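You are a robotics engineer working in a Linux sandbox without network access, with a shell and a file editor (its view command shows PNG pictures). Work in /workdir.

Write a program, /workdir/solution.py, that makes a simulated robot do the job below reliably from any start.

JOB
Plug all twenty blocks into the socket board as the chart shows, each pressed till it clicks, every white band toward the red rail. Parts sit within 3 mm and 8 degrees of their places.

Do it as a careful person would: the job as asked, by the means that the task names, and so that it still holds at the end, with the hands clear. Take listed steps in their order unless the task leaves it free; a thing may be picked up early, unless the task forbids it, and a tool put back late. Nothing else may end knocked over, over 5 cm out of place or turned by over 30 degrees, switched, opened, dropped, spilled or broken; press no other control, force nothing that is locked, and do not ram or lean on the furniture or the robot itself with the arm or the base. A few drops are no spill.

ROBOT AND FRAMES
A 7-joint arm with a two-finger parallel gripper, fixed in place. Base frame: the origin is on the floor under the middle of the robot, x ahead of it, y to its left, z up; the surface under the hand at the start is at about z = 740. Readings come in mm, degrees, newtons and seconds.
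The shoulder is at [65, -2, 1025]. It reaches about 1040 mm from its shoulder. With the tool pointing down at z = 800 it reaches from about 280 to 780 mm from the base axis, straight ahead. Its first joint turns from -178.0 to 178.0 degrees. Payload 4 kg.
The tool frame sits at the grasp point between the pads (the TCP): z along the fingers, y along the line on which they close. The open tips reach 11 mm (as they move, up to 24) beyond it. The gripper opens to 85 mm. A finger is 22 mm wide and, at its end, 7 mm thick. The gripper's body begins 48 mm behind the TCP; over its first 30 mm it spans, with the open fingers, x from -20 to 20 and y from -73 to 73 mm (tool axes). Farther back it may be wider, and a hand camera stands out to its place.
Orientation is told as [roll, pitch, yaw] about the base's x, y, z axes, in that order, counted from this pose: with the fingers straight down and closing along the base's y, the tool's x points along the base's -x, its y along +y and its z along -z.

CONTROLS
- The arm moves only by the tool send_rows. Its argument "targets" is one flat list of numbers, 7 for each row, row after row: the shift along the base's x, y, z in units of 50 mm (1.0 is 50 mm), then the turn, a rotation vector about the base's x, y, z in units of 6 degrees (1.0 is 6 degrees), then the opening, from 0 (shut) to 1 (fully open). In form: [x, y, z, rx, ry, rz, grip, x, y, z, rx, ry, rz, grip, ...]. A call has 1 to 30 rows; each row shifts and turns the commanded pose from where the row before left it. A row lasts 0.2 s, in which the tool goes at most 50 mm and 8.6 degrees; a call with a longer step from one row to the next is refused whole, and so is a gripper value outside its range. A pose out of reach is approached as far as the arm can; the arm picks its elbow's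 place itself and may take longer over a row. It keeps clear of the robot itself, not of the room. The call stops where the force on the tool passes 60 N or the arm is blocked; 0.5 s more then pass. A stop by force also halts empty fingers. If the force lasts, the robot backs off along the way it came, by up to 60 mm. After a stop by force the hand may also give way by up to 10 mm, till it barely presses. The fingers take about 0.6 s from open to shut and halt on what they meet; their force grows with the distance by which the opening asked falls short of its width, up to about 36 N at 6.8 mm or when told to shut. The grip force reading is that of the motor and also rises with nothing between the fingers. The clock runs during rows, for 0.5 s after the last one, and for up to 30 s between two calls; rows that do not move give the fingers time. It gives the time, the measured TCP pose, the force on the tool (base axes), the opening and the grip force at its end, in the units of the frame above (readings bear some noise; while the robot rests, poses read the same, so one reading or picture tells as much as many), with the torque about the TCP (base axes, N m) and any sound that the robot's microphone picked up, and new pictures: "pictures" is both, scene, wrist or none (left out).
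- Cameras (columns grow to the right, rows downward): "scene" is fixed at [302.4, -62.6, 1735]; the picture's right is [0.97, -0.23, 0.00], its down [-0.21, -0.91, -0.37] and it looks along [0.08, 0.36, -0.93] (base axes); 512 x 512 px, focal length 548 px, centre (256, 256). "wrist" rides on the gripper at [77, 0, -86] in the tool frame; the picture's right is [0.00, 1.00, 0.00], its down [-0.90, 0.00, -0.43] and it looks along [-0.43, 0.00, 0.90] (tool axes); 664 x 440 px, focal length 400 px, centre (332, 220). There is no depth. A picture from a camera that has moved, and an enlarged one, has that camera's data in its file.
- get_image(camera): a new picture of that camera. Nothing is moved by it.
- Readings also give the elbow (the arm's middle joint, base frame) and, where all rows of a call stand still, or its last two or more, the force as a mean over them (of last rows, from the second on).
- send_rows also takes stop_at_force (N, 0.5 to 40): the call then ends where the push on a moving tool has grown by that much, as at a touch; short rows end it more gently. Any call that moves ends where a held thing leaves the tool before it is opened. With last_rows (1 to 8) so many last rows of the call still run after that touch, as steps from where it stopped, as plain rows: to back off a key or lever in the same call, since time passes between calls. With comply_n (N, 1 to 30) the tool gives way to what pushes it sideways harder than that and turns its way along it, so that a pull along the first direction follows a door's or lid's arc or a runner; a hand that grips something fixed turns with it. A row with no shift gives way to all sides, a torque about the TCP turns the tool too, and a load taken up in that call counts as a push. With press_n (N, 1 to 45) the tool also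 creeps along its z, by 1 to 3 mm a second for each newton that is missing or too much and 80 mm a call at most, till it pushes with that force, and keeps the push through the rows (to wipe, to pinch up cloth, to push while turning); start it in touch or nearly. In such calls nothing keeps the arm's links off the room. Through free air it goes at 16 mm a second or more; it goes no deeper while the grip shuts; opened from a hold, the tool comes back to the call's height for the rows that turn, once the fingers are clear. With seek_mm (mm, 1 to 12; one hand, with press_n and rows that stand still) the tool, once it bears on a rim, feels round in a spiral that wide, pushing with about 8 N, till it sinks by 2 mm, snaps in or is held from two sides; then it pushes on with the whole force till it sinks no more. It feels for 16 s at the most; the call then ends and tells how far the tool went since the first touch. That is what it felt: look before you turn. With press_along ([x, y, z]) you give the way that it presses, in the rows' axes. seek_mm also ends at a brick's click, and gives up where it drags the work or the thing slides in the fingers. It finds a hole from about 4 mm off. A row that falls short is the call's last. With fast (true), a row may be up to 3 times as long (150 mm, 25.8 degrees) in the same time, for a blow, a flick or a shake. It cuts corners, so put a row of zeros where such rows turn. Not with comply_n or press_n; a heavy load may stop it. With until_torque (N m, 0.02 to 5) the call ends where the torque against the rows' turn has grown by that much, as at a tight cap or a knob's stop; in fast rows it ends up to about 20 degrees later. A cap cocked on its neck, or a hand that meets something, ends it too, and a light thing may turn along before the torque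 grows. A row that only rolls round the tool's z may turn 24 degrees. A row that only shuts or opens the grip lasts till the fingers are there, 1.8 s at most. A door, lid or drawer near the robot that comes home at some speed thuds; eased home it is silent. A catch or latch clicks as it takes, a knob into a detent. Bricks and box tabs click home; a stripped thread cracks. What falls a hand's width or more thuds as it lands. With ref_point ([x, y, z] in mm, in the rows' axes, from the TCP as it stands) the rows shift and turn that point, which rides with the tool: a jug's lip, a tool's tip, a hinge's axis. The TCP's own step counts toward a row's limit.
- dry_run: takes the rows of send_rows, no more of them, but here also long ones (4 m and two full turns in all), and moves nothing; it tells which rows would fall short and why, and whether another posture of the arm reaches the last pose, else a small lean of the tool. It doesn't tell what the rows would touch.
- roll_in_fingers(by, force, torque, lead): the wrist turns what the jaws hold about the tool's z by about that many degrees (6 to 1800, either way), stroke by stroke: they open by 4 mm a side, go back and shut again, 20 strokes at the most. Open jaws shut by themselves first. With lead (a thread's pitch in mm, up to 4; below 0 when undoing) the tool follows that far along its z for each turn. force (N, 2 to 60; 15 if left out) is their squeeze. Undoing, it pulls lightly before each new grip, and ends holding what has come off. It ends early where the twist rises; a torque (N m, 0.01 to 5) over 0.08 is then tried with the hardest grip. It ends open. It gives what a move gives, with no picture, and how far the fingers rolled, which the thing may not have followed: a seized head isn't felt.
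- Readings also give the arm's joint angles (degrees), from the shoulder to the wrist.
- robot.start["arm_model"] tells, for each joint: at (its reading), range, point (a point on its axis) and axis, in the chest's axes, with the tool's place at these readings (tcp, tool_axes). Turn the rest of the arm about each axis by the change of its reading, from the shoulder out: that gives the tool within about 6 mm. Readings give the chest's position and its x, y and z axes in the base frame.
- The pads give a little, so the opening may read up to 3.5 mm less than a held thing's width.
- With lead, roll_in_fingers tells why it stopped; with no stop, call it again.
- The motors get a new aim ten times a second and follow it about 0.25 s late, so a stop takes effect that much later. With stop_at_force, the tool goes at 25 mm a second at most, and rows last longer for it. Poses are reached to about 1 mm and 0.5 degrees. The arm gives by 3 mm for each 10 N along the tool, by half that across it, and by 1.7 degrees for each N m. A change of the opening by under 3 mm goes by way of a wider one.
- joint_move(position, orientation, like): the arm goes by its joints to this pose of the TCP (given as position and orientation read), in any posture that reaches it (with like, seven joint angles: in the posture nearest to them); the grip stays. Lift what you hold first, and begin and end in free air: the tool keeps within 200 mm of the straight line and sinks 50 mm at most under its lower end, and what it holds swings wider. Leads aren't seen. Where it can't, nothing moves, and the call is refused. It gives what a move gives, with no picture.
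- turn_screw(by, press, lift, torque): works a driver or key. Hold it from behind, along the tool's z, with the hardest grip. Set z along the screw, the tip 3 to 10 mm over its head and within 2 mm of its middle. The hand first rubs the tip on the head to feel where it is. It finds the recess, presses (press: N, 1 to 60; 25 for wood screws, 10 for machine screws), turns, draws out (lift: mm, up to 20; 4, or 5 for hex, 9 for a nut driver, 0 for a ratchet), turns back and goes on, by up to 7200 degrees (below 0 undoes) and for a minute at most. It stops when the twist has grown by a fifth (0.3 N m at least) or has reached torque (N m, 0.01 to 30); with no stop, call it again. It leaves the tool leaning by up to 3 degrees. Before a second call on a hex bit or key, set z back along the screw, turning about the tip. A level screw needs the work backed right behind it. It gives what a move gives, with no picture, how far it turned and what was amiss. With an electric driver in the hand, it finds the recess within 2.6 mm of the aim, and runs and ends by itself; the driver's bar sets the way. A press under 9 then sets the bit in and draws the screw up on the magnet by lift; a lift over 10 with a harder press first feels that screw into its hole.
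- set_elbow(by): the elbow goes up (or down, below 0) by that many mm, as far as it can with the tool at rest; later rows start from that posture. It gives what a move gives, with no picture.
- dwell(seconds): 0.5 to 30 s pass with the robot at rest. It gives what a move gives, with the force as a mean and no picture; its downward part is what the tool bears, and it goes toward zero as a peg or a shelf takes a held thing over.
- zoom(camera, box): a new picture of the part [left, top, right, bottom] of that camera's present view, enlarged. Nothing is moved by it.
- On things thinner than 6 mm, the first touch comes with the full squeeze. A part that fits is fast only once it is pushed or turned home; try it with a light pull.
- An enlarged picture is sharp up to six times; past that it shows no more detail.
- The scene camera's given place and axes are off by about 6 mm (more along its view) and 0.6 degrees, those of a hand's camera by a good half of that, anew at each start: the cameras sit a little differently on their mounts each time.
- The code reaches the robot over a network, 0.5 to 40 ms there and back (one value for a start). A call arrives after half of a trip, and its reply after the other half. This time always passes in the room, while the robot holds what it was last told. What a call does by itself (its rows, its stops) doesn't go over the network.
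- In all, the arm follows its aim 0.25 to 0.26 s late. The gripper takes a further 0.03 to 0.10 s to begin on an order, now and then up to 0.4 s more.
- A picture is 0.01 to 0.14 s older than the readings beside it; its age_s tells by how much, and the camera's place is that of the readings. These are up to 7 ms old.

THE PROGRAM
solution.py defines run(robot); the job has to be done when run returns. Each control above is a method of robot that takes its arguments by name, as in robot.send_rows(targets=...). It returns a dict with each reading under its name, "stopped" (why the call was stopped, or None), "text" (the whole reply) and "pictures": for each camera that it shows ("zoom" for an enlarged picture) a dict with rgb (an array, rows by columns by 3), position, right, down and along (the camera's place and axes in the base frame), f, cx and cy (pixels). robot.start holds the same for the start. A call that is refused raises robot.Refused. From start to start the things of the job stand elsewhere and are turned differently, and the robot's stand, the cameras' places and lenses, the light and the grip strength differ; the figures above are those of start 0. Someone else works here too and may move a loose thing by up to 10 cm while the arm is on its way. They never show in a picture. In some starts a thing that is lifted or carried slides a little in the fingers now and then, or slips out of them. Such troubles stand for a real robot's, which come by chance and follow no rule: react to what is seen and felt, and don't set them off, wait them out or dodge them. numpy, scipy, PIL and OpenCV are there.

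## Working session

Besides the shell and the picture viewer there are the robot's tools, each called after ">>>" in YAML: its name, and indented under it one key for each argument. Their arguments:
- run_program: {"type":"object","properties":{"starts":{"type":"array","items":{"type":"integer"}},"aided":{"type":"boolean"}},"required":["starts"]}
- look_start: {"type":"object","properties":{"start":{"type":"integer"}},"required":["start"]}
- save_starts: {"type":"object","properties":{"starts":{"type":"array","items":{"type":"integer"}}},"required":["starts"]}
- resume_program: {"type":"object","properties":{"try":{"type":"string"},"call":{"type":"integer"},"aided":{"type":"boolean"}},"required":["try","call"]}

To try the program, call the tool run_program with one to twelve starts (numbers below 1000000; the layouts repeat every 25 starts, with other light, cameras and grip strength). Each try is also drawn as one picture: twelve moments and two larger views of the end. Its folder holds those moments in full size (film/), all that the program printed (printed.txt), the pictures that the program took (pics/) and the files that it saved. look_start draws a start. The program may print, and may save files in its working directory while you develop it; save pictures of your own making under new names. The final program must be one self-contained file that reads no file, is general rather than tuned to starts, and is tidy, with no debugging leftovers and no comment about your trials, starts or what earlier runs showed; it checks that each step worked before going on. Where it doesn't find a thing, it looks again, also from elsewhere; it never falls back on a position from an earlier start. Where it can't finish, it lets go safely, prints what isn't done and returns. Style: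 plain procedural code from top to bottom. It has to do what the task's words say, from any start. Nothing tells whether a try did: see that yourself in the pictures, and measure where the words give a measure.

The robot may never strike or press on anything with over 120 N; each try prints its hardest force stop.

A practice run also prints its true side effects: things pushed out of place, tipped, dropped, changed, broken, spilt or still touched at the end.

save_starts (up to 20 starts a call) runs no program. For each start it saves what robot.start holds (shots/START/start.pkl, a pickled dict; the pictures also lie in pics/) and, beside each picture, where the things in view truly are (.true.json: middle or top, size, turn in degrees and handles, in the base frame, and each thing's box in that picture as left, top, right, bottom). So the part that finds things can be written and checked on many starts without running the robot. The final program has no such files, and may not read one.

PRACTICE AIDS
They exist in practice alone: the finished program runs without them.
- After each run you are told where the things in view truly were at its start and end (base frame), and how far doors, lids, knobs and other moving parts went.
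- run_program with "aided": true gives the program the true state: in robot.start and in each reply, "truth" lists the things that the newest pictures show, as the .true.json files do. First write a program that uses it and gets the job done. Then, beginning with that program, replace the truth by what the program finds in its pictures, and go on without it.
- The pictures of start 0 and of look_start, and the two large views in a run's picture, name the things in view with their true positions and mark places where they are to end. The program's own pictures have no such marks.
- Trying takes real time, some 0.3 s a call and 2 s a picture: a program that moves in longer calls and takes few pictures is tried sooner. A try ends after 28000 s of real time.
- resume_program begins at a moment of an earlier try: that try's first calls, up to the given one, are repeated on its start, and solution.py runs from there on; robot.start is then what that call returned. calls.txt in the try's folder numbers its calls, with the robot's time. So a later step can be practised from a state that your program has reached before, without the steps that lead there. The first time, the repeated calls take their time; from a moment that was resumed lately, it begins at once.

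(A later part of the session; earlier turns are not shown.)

>>> run_program:
  starts: [217,220,222,223,224,225,231,243,246,269,237,232]

```text
start 217: the program ran to its end; ended at 972 s after 490 calls; force stops 0; side effects: none; picture: runs/023_start217/film.png
truly, at the start (base frame, mm): toggle block middle [578.0, 256.0, 764.0], turned -110.0 degrees; resistor block middle [614.0, 411.0, 749.0], turned 142.0 degrees; diode block middle [70.0, 426.0, 758.0], turned -81.0 degrees; red lamp block middle [643.0, 264.0, 761.0], turned -52.0 degrees; push button block middle [519.0, 158.0, 759.0], turned -68.0 degrees; link block middle [317.0, 256.0, 757.0], turned 28.0 degrees; power resistor block middle [261.0, 604.0, 760.0], turned -29.0 degrees; green lamp block middle [529.0, 108.0, 761.0], turned -40.0 degrees; toggle block middle [447.0, 578.0, 763.0], turned 58.0 degrees; dimmer block middle [226.0, 302.0, 762.0], turned -47.0 degrees; resistor block middle [577.0, 182.0, 758.0], turned 64.0 degrees; yellow lamp block middle [166.0, 530.0, 761.0], turned 132.0 degrees; push button block middle [693.0, 341.0, 759.0], turned -41.0 degrees; diode block middle [332.0, 176.0, 758.0], turned -166.0 degrees; link block middle [438.0, 86.0, 757.0], turned -75.0 degrees; buzzer block middle [373.0, 583.0, 762.0], turned -110.0 degrees
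truly, at the end (base frame, mm): toggle block middle [449.0, 456.0, 768.0], turned 135.0 degrees; resistor block middle [378.0, 385.0, 763.0], turned -45.0 degrees; diode block middle [319.0, 445.0, 763.0], turned -45.0 degrees; red lamp block middle [284.0, 409.0, 766.0], turned -45.0 degrees; push button block middle [419.0, 486.0, 764.0], turned -45.0 degrees; link block middle [408.0, 356.0, 763.0], turned -45.0 degrees; power resistor block middle [349.0, 415.0, 765.0], turned -45.0 degrees; green lamp block middle [313.0, 380.0, 766.0], turned -45.0 degrees; toggle block middle [390.0, 515.0, 768.0], turned -46.0 degrees; dimmer block middle [414.0, 421.0, 767.0], turned -45.0 degrees; resistor block middle [354.0, 480.0, 763.0], turned -46.0 degrees; yellow lamp block middle [343.0, 350.0, 766.0], turned -45.0 degrees; push button block middle [479.0, 426.0, 764.0], turned 135.0 degrees; diode block middle [443.0, 391.0, 763.0], turned -45.0 degrees; link block middle [384.0, 450.0, 763.0], turned -45.0 degrees; buzzer block middle [373.0, 320.0, 765.0], turned -45.0 degrees

start 220: the program ran to its end; ended at 1040 s after 470 calls; force stops 0; side effects: none; picture: runs/023_start220/film.png
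truly, at the start (base frame, mm): toggle block middle [295.0, 264.0, 763.0], turned -52.0 degrees; resistor block middle [641.0, 266.0, 749.0], turned -45.0 degrees; diode block middle [405.0, 542.0, 758.0], turned -176.0 degrees; red lamp block middle [469.0, 117.0, 761.0], turned -115.0 degrees; push button block middle [696.0, 124.0, 759.0], turned -13.0 degrees; link block middle [746.0, 147.0, 757.0], turned 18.0 degrees; power resistor block middle [335.0, 332.0, 762.0], turned -154.0 degrees; green lamp block middle [604.0, -39.0, 761.0], turned 78.0 degrees; toggle block middle [287.0, 446.0, 763.0], turned -81.0 degrees; dimmer block middle [383.0, 183.0, 762.0], turned 33.0 degrees; resistor block middle [618.0, 79.0, 758.0], turned -51.0 degrees; yellow lamp block middle [234.0, 394.0, 761.0], turned 95.0 degrees; push button block middle [812.0, 217.0, 759.0], turned 42.0 degrees; diode block middle [322.0, 201.0, 758.0], turned -123.0 degrees; link block middle [670.0, 308.0, 757.0], turned 21.0 degrees; buzzer block middle [580.0, 205.0, 756.0], turned 146.0 degrees
truly, at the end (base frame, mm): toggle block middle [496.0, 409.0, 768.0], turned -45.0 degrees; resistor block middle [484.0, 279.0, 763.0], turned 135.0 degrees; diode block middle [425.0, 339.0, 763.0], turned -45.0 degrees; red lamp block middle [390.0, 303.0, 766.0], turned -44.0 degrees; push button block middle [525.0, 380.0, 764.0], turned 135.0 degrees; link block middle [514.0, 250.0, 763.0], turned 135.0 degrees; power resistor block middle [579.0, 255.0, 765.0], turned -45.0 degrees; green lamp block middle [419.0, 274.0, 766.0], turned -44.0 degrees; toggle block middle [555.0, 350.0, 768.0], turned 135.0 degrees; dimmer block middle [520.0, 315.0, 767.0], turned 135.0 degrees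; resistor block middle [460.0, 374.0, 763.0], turned 135.0 degrees; yellow lamp block middle [449.0, 244.0, 766.0], turned -45.0 degrees; push button block middle [585.0, 320.0, 764.0], turned 135.0 degrees; diode block middle [549.0, 285.0, 763.0], turned -45.0 degrees; link block middle [490.0, 344.0, 763.0], turned -45.0 degrees; buzzer block middle [479.0, 214.0, 765.0], turned -46.0 degrees

start 222: the program ran to its end; ended at 1234 s after 564 calls; force stops 0; side effects: none; picture: runs/023_start222/film.png
truly, at the start (base frame, mm): toggle block middle [688.0, 101.0, 763.0], turned 163.0 degrees; resistor block middle [286.0, 408.0, 756.0], turned 63.0 degrees; diode block middle [621.0, 599.0, 758.0], turned 53.0 degrees; red lamp block middle [237.0, 206.0, 749.0], turned -14.0 degrees; push button block middle [622.0, 98.0, 759.0], turned -83.0 degrees; link block middle [304.0, 271.0, 757.0], turned 37.0 degrees; power resistor block middle [249.0, 579.0, 760.0], turned 48.0 degrees; green lamp block middle [499.0, 231.0, 762.0], turned 15.0 degrees; toggle block middle [277.0, 459.0, 763.0], turned -125.0 degrees; dimmer block middle [311.0, 328.0, 762.0], turned 165.0 degrees; resistor block middle [415.0, 2.0, 758.0], turned 7.0 degrees; yellow lamp block middle [506.0, 619.0, 761.0], turned -40.0 degrees; push button block middle [257.0, 282.0, 759.0], turned -17.0 degrees; diode block middle [414.0, 619.0, 758.0], turned 39.0 degrees; link block middle [407.0, 66.0, 757.0], turned -160.0 degrees; buzzer block middle [614.0, 288.0, 760.0], turned -15.0 degrees
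truly, at the end (base frame, mm): toggle block middle [540.0, 355.0, 768.0], turned -90.0 degrees; resistor block middle [440.0, 355.0, 763.0], turned 89.0 degrees; diode block middle [440.0, 439.0, 763.0], turned -91.0 degrees; red lamp block middle [390.0, 439.0, 766.0], turned -90.0 degrees; push button block middle [540.0, 313.0, 764.0], turned 90.0 degrees; link block middle [490.0, 397.0, 763.0], turned 90.0 degrees; power resistor block middle [440.0, 397.0, 765.0], turned -90.0 degrees; green lamp block middle [390.0, 397.0, 766.0], turned -90.0 degrees; toggle block middle [540.0, 439.0, 768.0], turned 90.0 degrees; dimmer block middle [490.0, 355.0, 767.0], turned -90.0 degrees; resistor block middle [490.0, 439.0, 763.0], turned 90.0 degrees; yellow lamp block middle [390.0, 355.0, 766.0], turned -90.0 degrees; push button block middle [540.0, 397.0, 764.0], turned -90.0 degrees; diode block middle [490.0, 313.0, 763.0], turned -90.0 degrees; link block middle [440.0, 313.0, 763.0], turned 90.0 degrees; buzzer block middle [390.0, 313.0, 765.0], turned -90.0 degrees

start 223: the program ran to its end; ended at 997 s after 512 calls; force stops 0; side effects: none; picture: runs/023_start223/film.png
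truly, at the start (base frame, mm): toggle block middle [571.0, 134.0, 763.0], turned -94.0 degrees; resistor block middle [718.0, 353.0, 760.0], turned -163.0 degrees; diode block middle [284.0, 370.0, 758.0], turned 42.0 degrees; red lamp block middle [642.0, 290.0, 763.0], turned 135.0 degrees; push button block middle [694.0, 228.0, 759.0], turned 48.0 degrees; link block middle [736.0, 281.0, 757.0], turned -165.0 degrees; power resistor block middle [300.0, 572.0, 760.0], turned 170.0 degrees; green lamp block middle [760.0, 341.0, 749.0], turned -179.0 degrees; toggle block middle [432.0, 269.0, 763.0], turned 100.0 degrees; dimmer block middle [421.0, 530.0, 763.0], turned -135.0 degrees; resistor block middle [606.0, 340.0, 760.0], turned -120.0 degrees; yellow lamp block middle [234.0, 535.0, 761.0], turned 106.0 degrees; push button block middle [656.0, 168.0, 759.0], turned 29.0 degrees; diode block middle [371.0, 474.0, 758.0], turned 121.0 degrees; link block middle [474.0, 170.0, 757.0], turned -78.0 degrees; buzzer block middle [628.0, 552.0, 760.0], turned 125.0 degrees
truly, at the end (base frame, mm): toggle block middle [555.0, 491.0, 768.0], turned -45.0 degrees; resistor block middle [460.0, 515.0, 763.0], turned -46.0 degrees; diode block middle [425.0, 480.0, 763.0], turned -45.0 degrees; red lamp block middle [390.0, 445.0, 766.0], turned -45.0 degrees; push button block middle [525.0, 521.0, 764.0], turned -45.0 degrees; link block middle [514.0, 391.0, 763.0], turned -46.0 degrees; power resistor block middle [455.0, 450.0, 765.0], turned 135.0 degrees; green lamp block middle [419.0, 415.0, 766.0], turned -45.0 degrees; toggle block middle [496.0, 551.0, 768.0], turned 135.0 degrees; dimmer block middle [520.0, 456.0, 767.0], turned -45.0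 degrees; resistor block middle [484.0, 421.0, 763.0], turned 135.0 degrees; yellow lamp block middle [449.0, 385.0, 766.0], turned -45.0 degrees; push button block middle [585.0, 462.0, 764.0], turned 135.0 degrees; diode block middle [549.0, 426.0, 763.0], turned -45.0 degrees; link block middle [490.0, 486.0, 763.0], turned -45.0 degrees; buzzer block middle [479.0, 356.0, 765.0], turned -45.0 degrees

start 224: the program ran to its end; ended at 987 s after 492 calls; force stops 0; side effects: none; picture: runs/023_start224/film.png
truly, at the start (base frame, mm): toggle block middle [308.0, 411.0, 754.0], turned 134.0 degrees; resistor block middle [495.0, 487.0, 758.0], turned -72.0 degrees; diode block middle [99.0, 359.0, 758.0], turned 21.0 degrees; red lamp block middle [484.0, 24.0, 761.0], turned -97.0 degrees; push button block middle [410.0, 34.0, 759.0], turned -134.0 degrees; link block middle [415.0, 176.0, 758.0], turned -111.0 degrees; power resistor block middle [319.0, 161.0, 760.0], turned 60.0 degrees; green lamp block middle [589.0, 152.0, 761.0], turned 79.0 degrees; toggle block middle [278.0, 196.0, 763.0], turned -13.0 degrees; dimmer block middle [222.0, 322.0, 762.0], turned -146.0 degrees; resistor block middle [505.0, 77.0, 758.0], turned -78.0 degrees; yellow lamp block middle [127.0, 417.0, 761.0], turned 150.0 degrees; push button block middle [565.0, 407.0, 759.0], turned 12.0 degrees; diode block middle [179.0, 291.0, 758.0], turned 115.0 degrees; link block middle [680.0, 256.0, 757.0], turned -22.0 degrees; buzzer block middle [211.0, 497.0, 760.0], turned -113.0 degrees
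truly, at the end (base frame, mm): toggle block middle [390.0, 445.0, 768.0], turned 135.0 degrees; resistor block middle [354.0, 409.0, 763.0], turned 135.0 degrees; diode block middle [319.0, 374.0, 763.0], turned -45.0 degrees; red lamp block middle [284.0, 339.0, 766.0], turned -45.0 degrees; push button block middle [479.0, 356.0, 764.0], turned 135.0 degrees; link block middle [384.0, 380.0, 763.0], turned 135.0 degrees; power resistor block middle [349.0, 344.0, 765.0], turned 135.0 degrees; green lamp block middle [313.0, 309.0, 766.0], turned -45.0 degrees; toggle block middle [449.0, 385.0, 768.0], turned 135.0 degrees; dimmer block middle [414.0, 350.0, 767.0], turned -45.0 degrees; resistor block middle [378.0, 315.0, 763.0], turned -45.0 degrees; yellow lamp block middle [343.0, 279.0, 766.0], turned -45.0 degrees; push button block middle [419.0, 415.0, 764.0], turned 135.0 degrees; diode block middle [443.0, 320.0, 763.0], turned -45.0 degrees; link block middle [408.0, 285.0, 763.0], turned 135.0 degrees; buzzer block middle [373.0, 250.0, 765.0], turned -45.0 degrees

start 225: the program ran to its end; ended at 1033 s after 534 calls; force stops 0; side effects: none; picture: runs/023_start225/film.png
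truly, at the start (base frame, mm): toggle block middle [650.0, 241.0, 763.0], turned -86.0 degrees; resistor block middle [625.0, 169.0, 758.0], turned -42.0 degrees; diode block middle [351.0, 457.0, 758.0], turned 138.0 degrees; red lamp block middle [322.0, 103.0, 749.0], turned 24.0 degrees; push button block middle [384.0, 158.0, 759.0], turned -158.0 degrees; link block middle [582.0, 12.0, 757.0], turned -19.0 degrees; power resistor block middle [90.0, 319.0, 749.0], turned 131.0 degrees; green lamp block middle [588.0, 369.0, 761.0], turned 19.0 degrees; toggle block middle [277.0, 584.0, 763.0], turned 44.0 degrees; dimmer block middle [425.0, 529.0, 762.0], turned 34.0 degrees; resistor block middle [565.0, 161.0, 758.0], turned 52.0 degrees; yellow lamp block middle [101.0, 371.0, 761.0], turned 127.0 degrees; push button block middle [589.0, 117.0, 759.0], turned -62.0 degrees; diode block middle [303.0, 184.0, 758.0], turned 151.0 degrees; link block middle [230.0, 247.0, 757.0], turned -155.0 degrees; buzzer block middle [158.0, 450.0, 760.0], turned 129.0 degrees
truly, at the end (base frame, mm): toggle block middle [390.0, 445.0, 768.0], turned 135.0 degrees; resistor block middle [378.0, 315.0, 763.0], turned 135.0 degrees; diode block middle [443.0, 320.0, 763.0], turned -45.0 degrees; red lamp block middle [284.0, 339.0, 766.0], turned -45.0 degrees; push button block middle [419.0, 415.0, 764.0], turned -46.0 degrees; link block middle [384.0, 380.0, 763.0], turned -45.0 degrees; power resistor block middle [473.0, 291.0, 765.0], turned 135.0 degrees; green lamp block middle [313.0, 309.0, 766.0], turned -44.0 degrees; toggle block middle [449.0, 385.0, 768.0], turned 135.0 degrees; dimmer block middle [414.0, 350.0, 767.0], turned -45.0 degrees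; resistor block middle [354.0, 409.0, 763.0], turned 135.0 degrees; yellow lamp block middle [343.0, 279.0, 766.0], turned -45.0 degrees; push button block middle [479.0, 356.0, 764.0], turned -44.0 degrees; diode block middle [319.0, 374.0, 763.0], turned -45.0 degrees; link block middle [408.0, 285.0, 763.0], turned 135.0 degrees; buzzer block middle [373.0, 250.0, 765.0], turned -45.0 degrees

start 231: the program ran to its end; ended at 1255 s after 654 calls; force stops 0; side effects: none; picture: runs/023_start231/film.png
truly, at the start (base frame, mm): toggle block middle [325.0, 217.0, 763.0], turned 17.0 degrees; resistor block middle [379.0, 239.0, 758.0], turned 68.0 degrees; diode block middle [236.0, 535.0, 752.0], turned -92.0 degrees; red lamp block middle [791.0, 256.0, 761.0], turned 116.0 degrees; push button block middle [604.0, 98.0, 759.0], turned -94.0 degrees; link block middle [438.0, 83.0, 757.0], turned 11.0 degrees; power resistor block middle [311.0, 287.0, 760.0], turned 57.0 degrees; green lamp block middle [678.0, 346.0, 749.0], turned -145.0 degrees; toggle block middle [167.0, 340.0, 763.0], turned -141.0 degrees; dimmer block middle [369.0, 404.0, 755.0], turned 139.0 degrees; resistor block middle [527.0, 190.0, 760.0], turned 37.0 degrees; yellow lamp block middle [325.0, 538.0, 761.0], turned -139.0 degrees; push button block middle [390.0, 132.0, 749.0], turned -170.0 degrees; diode block middle [185.0, 422.0, 758.0], turned 46.0 degrees; link block middle [725.0, 204.0, 757.0], turned -84.0 degrees; buzzer block middle [391.0, 472.0, 762.0], turned -45.0 degrees
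truly, at the end (base frame, mm): toggle block middle [520.0, 385.0, 768.0], turned 135.0 degrees; resistor block middle [449.0, 315.0, 763.0], turned -45.0 degrees; diode block middle [390.0, 374.0, 763.0], turned -46.0 degrees; red lamp block middle [354.0, 339.0, 766.0], turned -45.0 degrees; push button block middle [490.0, 415.0, 764.0], turned -45.0 degrees; link block middle [479.0, 285.0, 763.0], turned -45.0 degrees; power resistor block middle [419.0, 344.0, 765.0], turned -45.0 degrees; green lamp block middle [384.0, 309.0, 766.0], turned -45.0 degrees; toggle block middle [460.0, 445.0, 768.0], turned 135.0 degrees; dimmer block middle [484.0, 350.0, 767.0], turned -45.0 degrees; resistor block middle [425.0, 409.0, 763.0], turned 135.0 degrees; yellow lamp block middle [414.0, 279.0, 766.0], turned -45.0 degrees; push button block middle [549.0, 356.0, 764.0], turned 135.0 degrees; diode block middle [514.0, 320.0, 763.0], turned -45.0 degrees; link block middle [455.0, 380.0, 763.0], turned -45.0 degrees; buzzer block middle [443.0, 250.0, 765.0], turned -44.0 degrees

start 243: the program ran to its end; ended at 1105 s after 564 calls; force stops 0; side effects: none; picture: runs/023_start243/film.png
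truly, at the start (base frame, mm): toggle block middle [476.0, 66.0, 763.0], turned -51.0 degrees; resistor block middle [675.0, 192.0, 758.0], turned 122.0 degrees; diode block middle [273.0, 498.0, 760.0], turned 135.0 degrees; red lamp block middle [358.0, 149.0, 761.0], turned -10.0 degrees; push button block middle [595.0, 187.0, 759.0], turned -97.0 degrees; link block middle [381.0, 207.0, 757.0], turned -91.0 degrees; power resistor block middle [217.0, 530.0, 753.0], turned 143.0 degrees; green lamp block middle [738.0, 283.0, 761.0], turned 85.0 degrees; toggle block middle [235.0, 295.0, 763.0], turned 70.0 degrees; dimmer block middle [136.0, 433.0, 762.0], turned 157.0 degrees; resistor block middle [478.0, 534.0, 758.0], turned -55.0 degrees; yellow lamp block middle [538.0, 517.0, 761.0], turned 79.0 degrees; push button block middle [561.0, 101.0, 759.0], turned 11.0 degrees; diode block middle [291.0, 560.0, 758.0], turned 140.0 degrees; link block middle [575.0, 436.0, 757.0], turned 65.0 degrees; buzzer block middle [355.0, 463.0, 754.0], turned -45.0 degrees
truly, at the end (base frame, mm): toggle block middle [425.0, 480.0, 768.0], turned -45.0 degrees; resistor block middle [390.0, 445.0, 763.0], turned 135.0 degrees; diode block middle [354.0, 409.0, 763.0], turned -44.0 degrees; red lamp block middle [319.0, 374.0, 766.0], turned -45.0 degrees; push button block middle [514.0, 391.0, 764.0], turned -45.0 degrees; link block middle [419.0, 415.0, 763.0], turned 135.0 degrees; power resistor block middle [384.0, 380.0, 765.0], turned 135.0 degrees; green lamp block middle [349.0, 344.0, 766.0], turned -45.0 degrees; toggle block middle [484.0, 421.0, 768.0], turned 135.0 degrees; dimmer block middle [449.0, 385.0, 767.0], turned 135.0 degrees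; resistor block middle [414.0, 350.0, 763.0], turned -45.0 degrees; yellow lamp block middle [378.0, 315.0, 766.0], turned -45.0 degrees; push button block middle [455.0, 450.0, 764.0], turned -45.0 degrees; diode block middle [479.0, 356.0, 763.0], turned -45.0 degrees; link block middle [443.0, 320.0, 763.0], turned 135.0 degrees; buzzer block middle [408.0, 285.0, 765.0], turned -45.0 degrees

start 246: the program ran to its end; ended at 1442 s after 709 calls; force stops 0; side effects: none; picture: runs/023_start246/film.png
truly, at the start (base frame, mm): toggle block middle [392.0, 227.0, 761.0], turned 102.0 degrees; resistor block middle [365.0, 553.0, 754.0], turned 169.0 degrees; diode block middle [128.0, 545.0, 749.0], turned 121.0 degrees; red lamp block middle [604.0, 233.0, 761.0], turned 139.0 degrees; push button block middle [437.0, 22.0, 759.0], turned -56.0 degrees; link block middle [229.0, 278.0, 757.0], turned -167.0 degrees; power resistor block middle [10.0, 425.0, 749.0], turned -27.0 degrees; green lamp block middle [438.0, 271.0, 762.0], turned -109.0 degrees; toggle block middle [368.0, 602.0, 749.0], turned 102.0 degrees; dimmer block middle [273.0, 216.0, 762.0], turned 74.0 degrees; resistor block middle [509.0, 150.0, 756.0], turned -154.0 degrees; yellow lamp block middle [126.0, 473.0, 761.0], turned 150.0 degrees; push button block middle [471.0, 137.0, 749.0], turned -93.0 degrees; diode block middle [186.0, 246.0, 758.0], turned -43.0 degrees; link block middle [472.0, 65.0, 757.0], turned 25.0 degrees; buzzer block middle [405.0, 651.0, 760.0], turned 142.0 degrees
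truly, at the end (base frame, mm): toggle block middle [354.0, 480.0, 768.0], turned -45.0 degrees; resistor block middle [319.0, 445.0, 763.0], turned -45.0 degrees; diode block middle [284.0, 409.0, 763.0], turned -45.0 degrees; red lamp block middle [248.0, 374.0, 766.0], turned -45.0 degrees; push button block middle [443.0, 391.0, 764.0], turned -45.0 degrees; link block middle [349.0, 415.0, 763.0], turned -45.0 degrees; power resistor block middle [438.0, 326.0, 765.0], turned 134.0 degrees; green lamp block middle [278.0, 344.0, 766.0], turned -45.0 degrees; toggle block middle [414.0, 421.0, 768.0], turned 135.0 degrees; dimmer block middle [378.0, 385.0, 767.0], turned -45.0 degrees; resistor block middle [343.0, 350.0, 763.0], turned -44.0 degrees; yellow lamp block middle [308.0, 315.0, 766.0], turned -45.0 degrees; push button block middle [384.0, 450.0, 764.0], turned 135.0 degrees; diode block middle [408.0, 356.0, 763.0], turned -45.0 degrees; link block middle [373.0, 320.0, 763.0], turned -45.0 degrees; buzzer block middle [337.0, 285.0, 765.0], turned -45.0 degrees

start 269: the program ran to its end; ended at 1300 s after 639 calls; force stops 0; side effects: none; picture: runs/023_start269/film.png
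truly, at the start (base frame, mm): toggle block middle [404.0, 193.0, 763.0], turned 2.0 degrees; resistor block middle [674.0, 299.0, 749.0], turned -45.0 degrees; diode block middle [470.0, 638.0, 758.0], turned -176.0 degrees; red lamp block middle [389.0, 274.0, 761.0], turned 38.0 degrees; push button block middle [316.0, 271.0, 759.0], turned 112.0 degrees; link block middle [706.0, 116.0, 757.0], turned 18.0 degrees; power resistor block middle [241.0, 337.0, 760.0], turned 55.0 degrees; green lamp block middle [783.0, 170.0, 761.0], turned 179.0 degrees; toggle block middle [398.0, 396.0, 765.0], turned 66.0 degrees; dimmer block middle [633.0, 474.0, 762.0], turned 107.0 degrees; resistor block middle [825.0, 227.0, 758.0], turned -125.0 degrees; yellow lamp block middle [551.0, 510.0, 761.0], turned -13.0 degrees; push button block middle [380.0, 342.0, 759.0], turned -60.0 degrees; diode block middle [290.0, 300.0, 749.0], turned -21.0 degrees; link block middle [506.0, 135.0, 757.0], turned 48.0 degrees; buzzer block middle [669.0, 418.0, 760.0], turned -58.0 degrees
truly, at the end (base frame, mm): toggle block middle [531.0, 445.0, 768.0], turned 136.0 degrees; resistor block middle [496.0, 409.0, 763.0], turned 135.0 degrees; diode block middle [585.0, 320.0, 763.0], turned -45.0 degrees; red lamp block middle [425.0, 339.0, 766.0], turned -45.0 degrees; push button block middle [561.0, 415.0, 764.0], turned 135.0 degrees; link block middle [525.0, 380.0, 763.0], turned -45.0 degrees; power resistor block middle [490.0, 344.0, 765.0], turned -45.0 degrees; green lamp block middle [455.0, 309.0, 766.0], turned -45.0 degrees; toggle block middle [590.0, 385.0, 768.0], turned -46.0 degrees; dimmer block middle [555.0, 350.0, 767.0], turned 135.0 degrees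; resistor block middle [520.0, 315.0, 763.0], turned -45.0 degrees; yellow lamp block middle [484.0, 279.0, 766.0], turned -44.0 degrees; push button block middle [620.0, 356.0, 764.0], turned -45.0 degrees; diode block middle [460.0, 374.0, 763.0], turned -45.0 degrees; link block middle [549.0, 285.0, 763.0], turned -45.0 degrees; buzzer block middle [514.0, 250.0, 765.0], turned -45.0 degrees

start 237: the program ran to its end; ended at 1142 s after 587 calls; force stops 0; side effects: none; picture: runs/023_start237/film.png
truly, at the start (base frame, mm): toggle block middle [842.0, 244.0, 763.0], turned 46.0 degrees; resistor block middle [661.0, 404.0, 754.0], turned -147.0 degrees; diode block middle [404.0, 208.0, 758.0], turned -78.0 degrees; red lamp block middle [561.0, 10.0, 749.0], turned -119.0 degrees; push button block middle [256.0, 257.0, 759.0], turned -119.0 degrees; link block middle [645.0, 2.0, 756.0], turned 55.0 degrees; power resistor block middle [328.0, 267.0, 760.0], turned -29.0 degrees; green lamp block middle [680.0, 320.0, 761.0], turned -71.0 degrees; toggle block middle [333.0, 201.0, 763.0], turned 79.0 degrees; dimmer block middle [411.0, 421.0, 764.0], turned 133.0 degrees; resistor block middle [619.0, 244.0, 749.0], turned 135.0 degrees; yellow lamp block middle [374.0, 160.0, 761.0], turned 46.0 degrees; push button block middle [703.0, 100.0, 759.0], turned 137.0 degrees; diode block middle [443.0, 114.0, 758.0], turned 44.0 degrees; link block middle [622.0, 87.0, 754.0], turned -62.0 degrees; light sensor block middle [751.0, 194.0, 757.0], turned -171.0 degrees
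truly, at the end (base frame, mm): toggle block middle [555.0, 350.0, 768.0], turned 135.0 degrees; resistor block middle [460.0, 374.0, 763.0], turned 134.0 degrees; diode block middle [549.0, 285.0, 763.0], turned -45.0 degrees; red lamp block middle [390.0, 303.0, 766.0], turned -45.0 degrees; push button block middle [525.0, 380.0, 764.0], turned 135.0 degrees; link block middle [514.0, 250.0, 763.0], turned 135.0 degrees; power resistor block middle [455.0, 309.0, 765.0], turned -45.0 degrees; green lamp block middle [419.0, 274.0, 766.0], turned -45.0 degrees; toggle block middle [496.0, 409.0, 768.0], turned 135.0 degrees; dimmer block middle [520.0, 315.0, 767.0], turned 135.0 degrees; resistor block middle [484.0, 279.0, 763.0], turned -45.0 degrees; yellow lamp block middle [449.0, 244.0, 766.0], turned -45.0 degrees; push button block middle [585.0, 320.0, 764.0], turned 135.0 degrees; diode block middle [425.0, 339.0, 763.0], turned -45.0 degrees; link block middle [490.0, 344.0, 763.0], turned -45.0 degrees; buzzer block middle [479.0, 214.0, 765.0], turned -45.0 degrees

start 232: the program ran to its end; ended at 1316 s after 628 calls; force stops 0; side effects: none; picture: runs/023_start232/film.png
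truly, at the start (base frame, mm): toggle block middle [194.0, 229.0, 763.0], turned 160.0 degrees; resistor block middle [719.0, 207.0, 758.0], turned -168.0 degrees; diode block middle [121.0, 359.0, 757.0], turned -77.0 degrees; red lamp block middle [485.0, 181.0, 753.0], turned 135.0 degrees; push button block middle [260.0, 177.0, 759.0], turned -54.0 degrees; link block middle [675.0, 174.0, 757.0], turned -88.0 degrees; power resistor block middle [242.0, 269.0, 760.0], turned 84.0 degrees; green lamp block middle [555.0, 41.0, 749.0], turned 11.0 degrees; toggle block middle [372.0, 404.0, 754.0], turned -41.0 degrees; dimmer block middle [554.0, 379.0, 762.0], turned 107.0 degrees; resistor block middle [596.0, 337.0, 758.0], turned -174.0 degrees; yellow lamp block middle [236.0, 459.0, 749.0], turned -41.0 degrees; push button block middle [623.0, 112.0, 759.0], turned -14.0 degrees; diode block middle [321.0, 134.0, 758.0], turned 68.0 degrees; link block middle [670.0, 307.0, 749.0], turned 3.0 degrees; buzzer block middle [470.0, 466.0, 760.0], turned -97.0 degrees
truly, at the end (base frame, mm): toggle block middle [484.0, 350.0, 768.0], turned 135.0 degrees; resistor block middle [414.0, 279.0, 763.0], turned 135.0 degrees; diode block middle [354.0, 339.0, 763.0], turned -45.0 degrees; red lamp block middle [319.0, 303.0, 766.0], turned -45.0 degrees; push button block middle [514.0, 320.0, 764.0], turned -45.0 degrees; link block middle [443.0, 250.0, 763.0], turned -45.0 degrees; power resistor block middle [384.0, 309.0, 765.0], turned -45.0 degrees; green lamp block middle [349.0, 274.0, 766.0], turned -45.0 degrees; toggle block middle [425.0, 409.0, 768.0], turned 135.0 degrees; dimmer block middle [449.0, 315.0, 767.0], turned 135.0 degrees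; resistor block middle [390.0, 374.0, 763.0], turned -45.0 degrees; yellow lamp block middle [378.0, 244.0, 766.0], turned -45.0 degrees; push button block middle [455.0, 380.0, 764.0], turned -46.0 degrees; diode block middle [479.0, 285.0, 763.0], turned -45.0 degrees; link block middle [419.0, 344.0, 763.0], turned -44.0 degrees; buzzer block middle [408.0, 214.0, 765.0], turned -45.0 degrees
```

```bash
cd /workdir && md5sum solution.py runs/023_start217/solution.py; wc -c runs/023_*/printed.txt | head -13; ls runs/023_start217; sed -n '100,106p' runs/023_start217/calls.txt | cut -c1-260; for r in runs/023_*; do echo $r $(grep -c "snap" $r/calls.txt) $(grep -c "left the tool" $r/calls.txt) $(grep -c "thud" $r/calls.txt); done
cat > ends.py <<'EOF'
import sys,glob,cv2,numpy as np
ims=[]
for r in sorted(glob.glob(f'runs/{sys.argv[1]}_*')):
    fs=sorted(glob.glob(r+'/pics/*wrist.png'))
    im=cv2.imread(fs[-1])[0:340,130:530].copy(); cv2.putText(im,r.split('start')[1],(4,22),0,0.8,(0,255,255),2); ims.append(im)
while len(ims)%4: ims.append(ims[0]*0)
cv2.imwrite('v/ends.png',np.vstack([np.hstack(ims[i:i+4]) for i in range(0,len(ims),4)]))
EOF
python ends.py 023
```

```text
f5f03b1dacc394076501f9034075eff8  solution.py
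f5f03b1dacc394076501f9034075eff8  runs/023_start217/solution.py
0 runs/023_start217/printed.txt
0 runs/023_start220/printed.txt
0 runs/023_start222/printed.txt
0 runs/023_start223/printed.txt
0 runs/023_start224/printed.txt
0 runs/023_start225/printed.txt
0 runs/023_start231/printed.txt
0 runs/023_start232/printed.txt
0 runs/023_start237/printed.txt
0 runs/023_start243/printed.txt
0 runs/023_start246/printed.txt
0 runs/023_start269/printed.txt
0 total
calls.txt
film
film.png
pics
printed.txt
solution.py
100 216.0 s send_rows
101 218.7 s send_rows
102 225.1 s joint_move
103 225.8 s send_rows
104 227.6 s send_rows
105 228.4 s send_rows
106 230.4 s send_rows
runs/023_start217 0 0 0
runs/023_start220 0 0 0
runs/023_start222 0 0 0
runs/023_start223 0 0 0
runs/023_start224 0 0 0
runs/023_start225 0 0 0
runs/023_start231 0 0 0
runs/023_start232 0 0 0
runs/023_start237 0 0 0
runs/023_start243 0 0 0
runs/023_start246 0 0 0
runs/023_start269 0 0 0
```

View /workdir/v/ends.png

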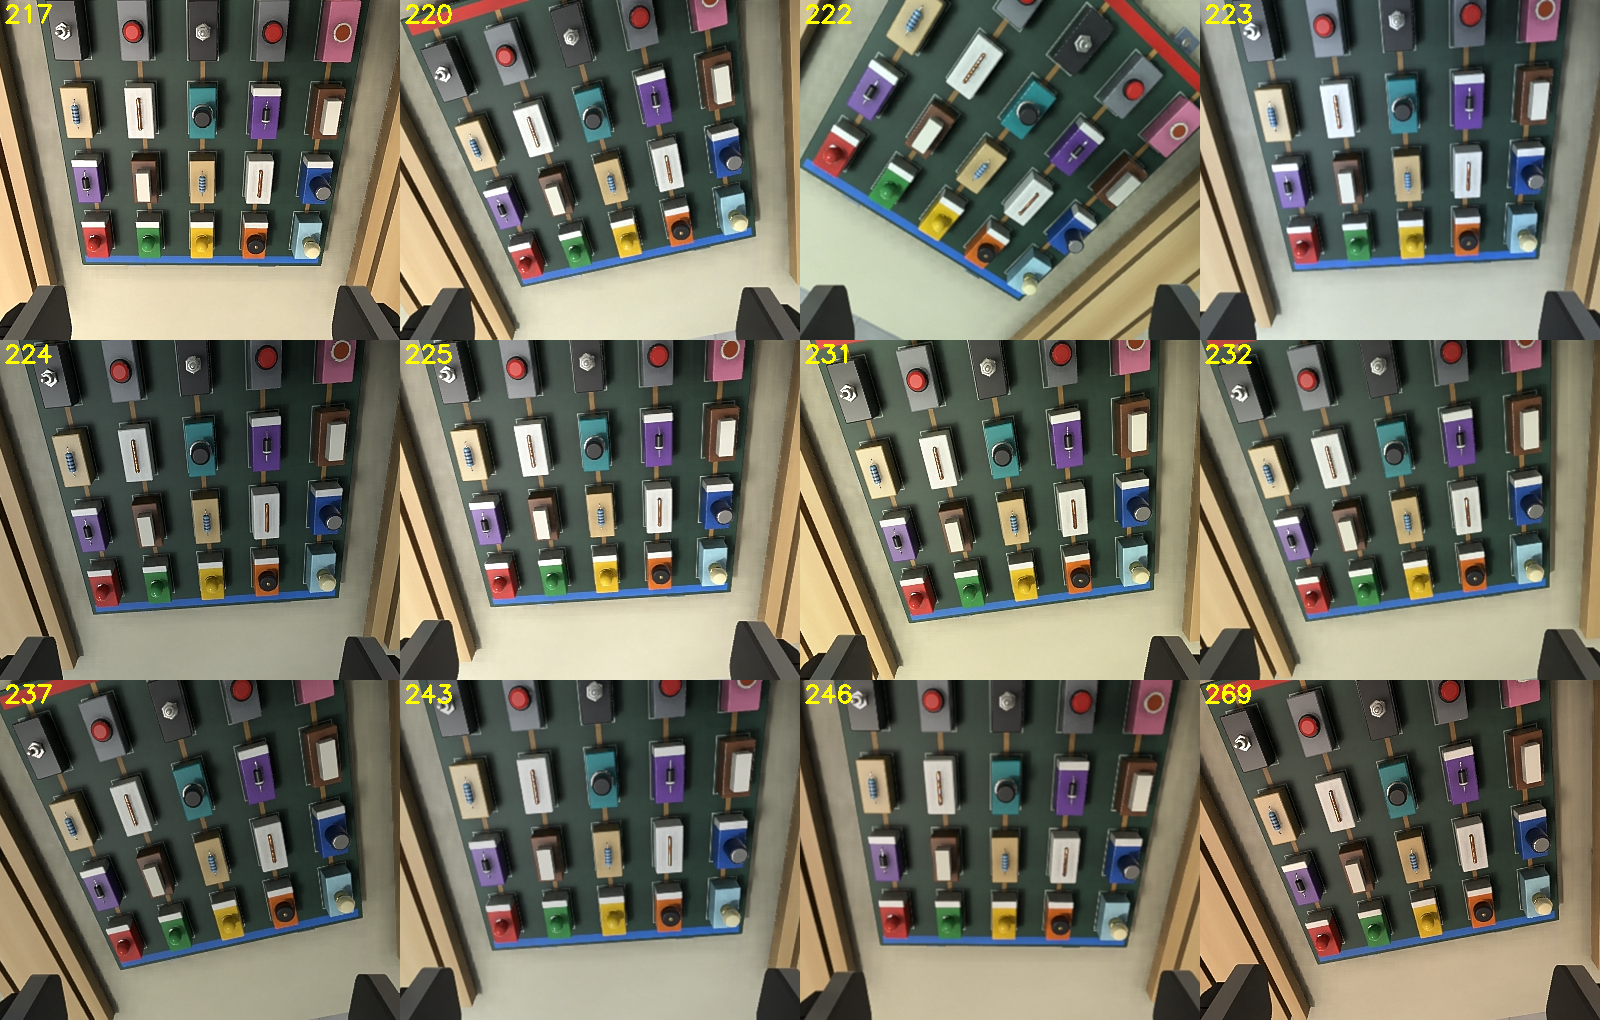

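```bash
cd /workdir && ls runs/023_start217/pics | sed -n '130,140p' | tr '\n' ' '; cat > s5.py <<'EOF'
import glob,json,re,cv2,numpy as np,sys
ims=[]
for r in sorted(glob.glob(f'runs/{sys.argv[1]}_*')):
    fs=sorted(glob.glob(r+'/pics/*.png'),key=lambda f:int(f.split('/')[-1].split('_')[0]))
    fs=[f for f in fs if 'scene' not in f]
    s=''.join('z' if 'zoom' in f else 'w' for f in fs)
    odd=[(m.start(),len(m.group())) for m in re.finditer('w+',s)][1:-1]
    odd=[(a,n) for a,n in odd if n!=2]
    print(r[-3:],'zooms',s.count('z'),'groups',len(re.findall('z+',s)),'odd runs',[n for a,n in odd])
    for a,n in odd:
        row=[cv2.resize(cv2.imread(f),(221,146),interpolation=cv2.INTER_AREA) for f in fs[a-1:a+3]]
        cv2.putText(row[0],f'{r[-3:]} n{n}',(4,20),0,0.7,(0,255,255),2); ims.append(np.hstack(row))
if len(ims)%2: ims.append(ims[0]*0)
cv2.imwrite('v/odd.png',np.vstack([np.hstack([ims[i],ims[i][:,:12]*0+255,ims[i+1]]) for i in range(0,len(ims),2)]))
EOF
python s5.py 023
```

```text
253_wrist.png 257_zoom.json 257_zoom.png 266_wrist.json 266_wrist.png 271_wrist.json 271_wrist.png 275_zoom.json 275_zoom.png 280_zoom.json 280_zoom.png 217 zooms 25 groups 22 odd runs []
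220 zooms 21 groups 21 odd runs []
222 zooms 27 groups 25 odd runs [7]
223 zooms 22 groups 22 odd runs []
224 zooms 22 groups 21 odd runs []
225 zooms 23 groups 21 odd runs []
231 zooms 28 groups 25 odd runs []
232 zooms 27 groups 26 odd runs [7]
237 zooms 26 groups 24 odd runs []
243 zooms 26 groups 24 odd runs [7]
246 zooms 29 groups 28 odd runs [7]
269 zooms 28 groups 27 odd runs [8]
```

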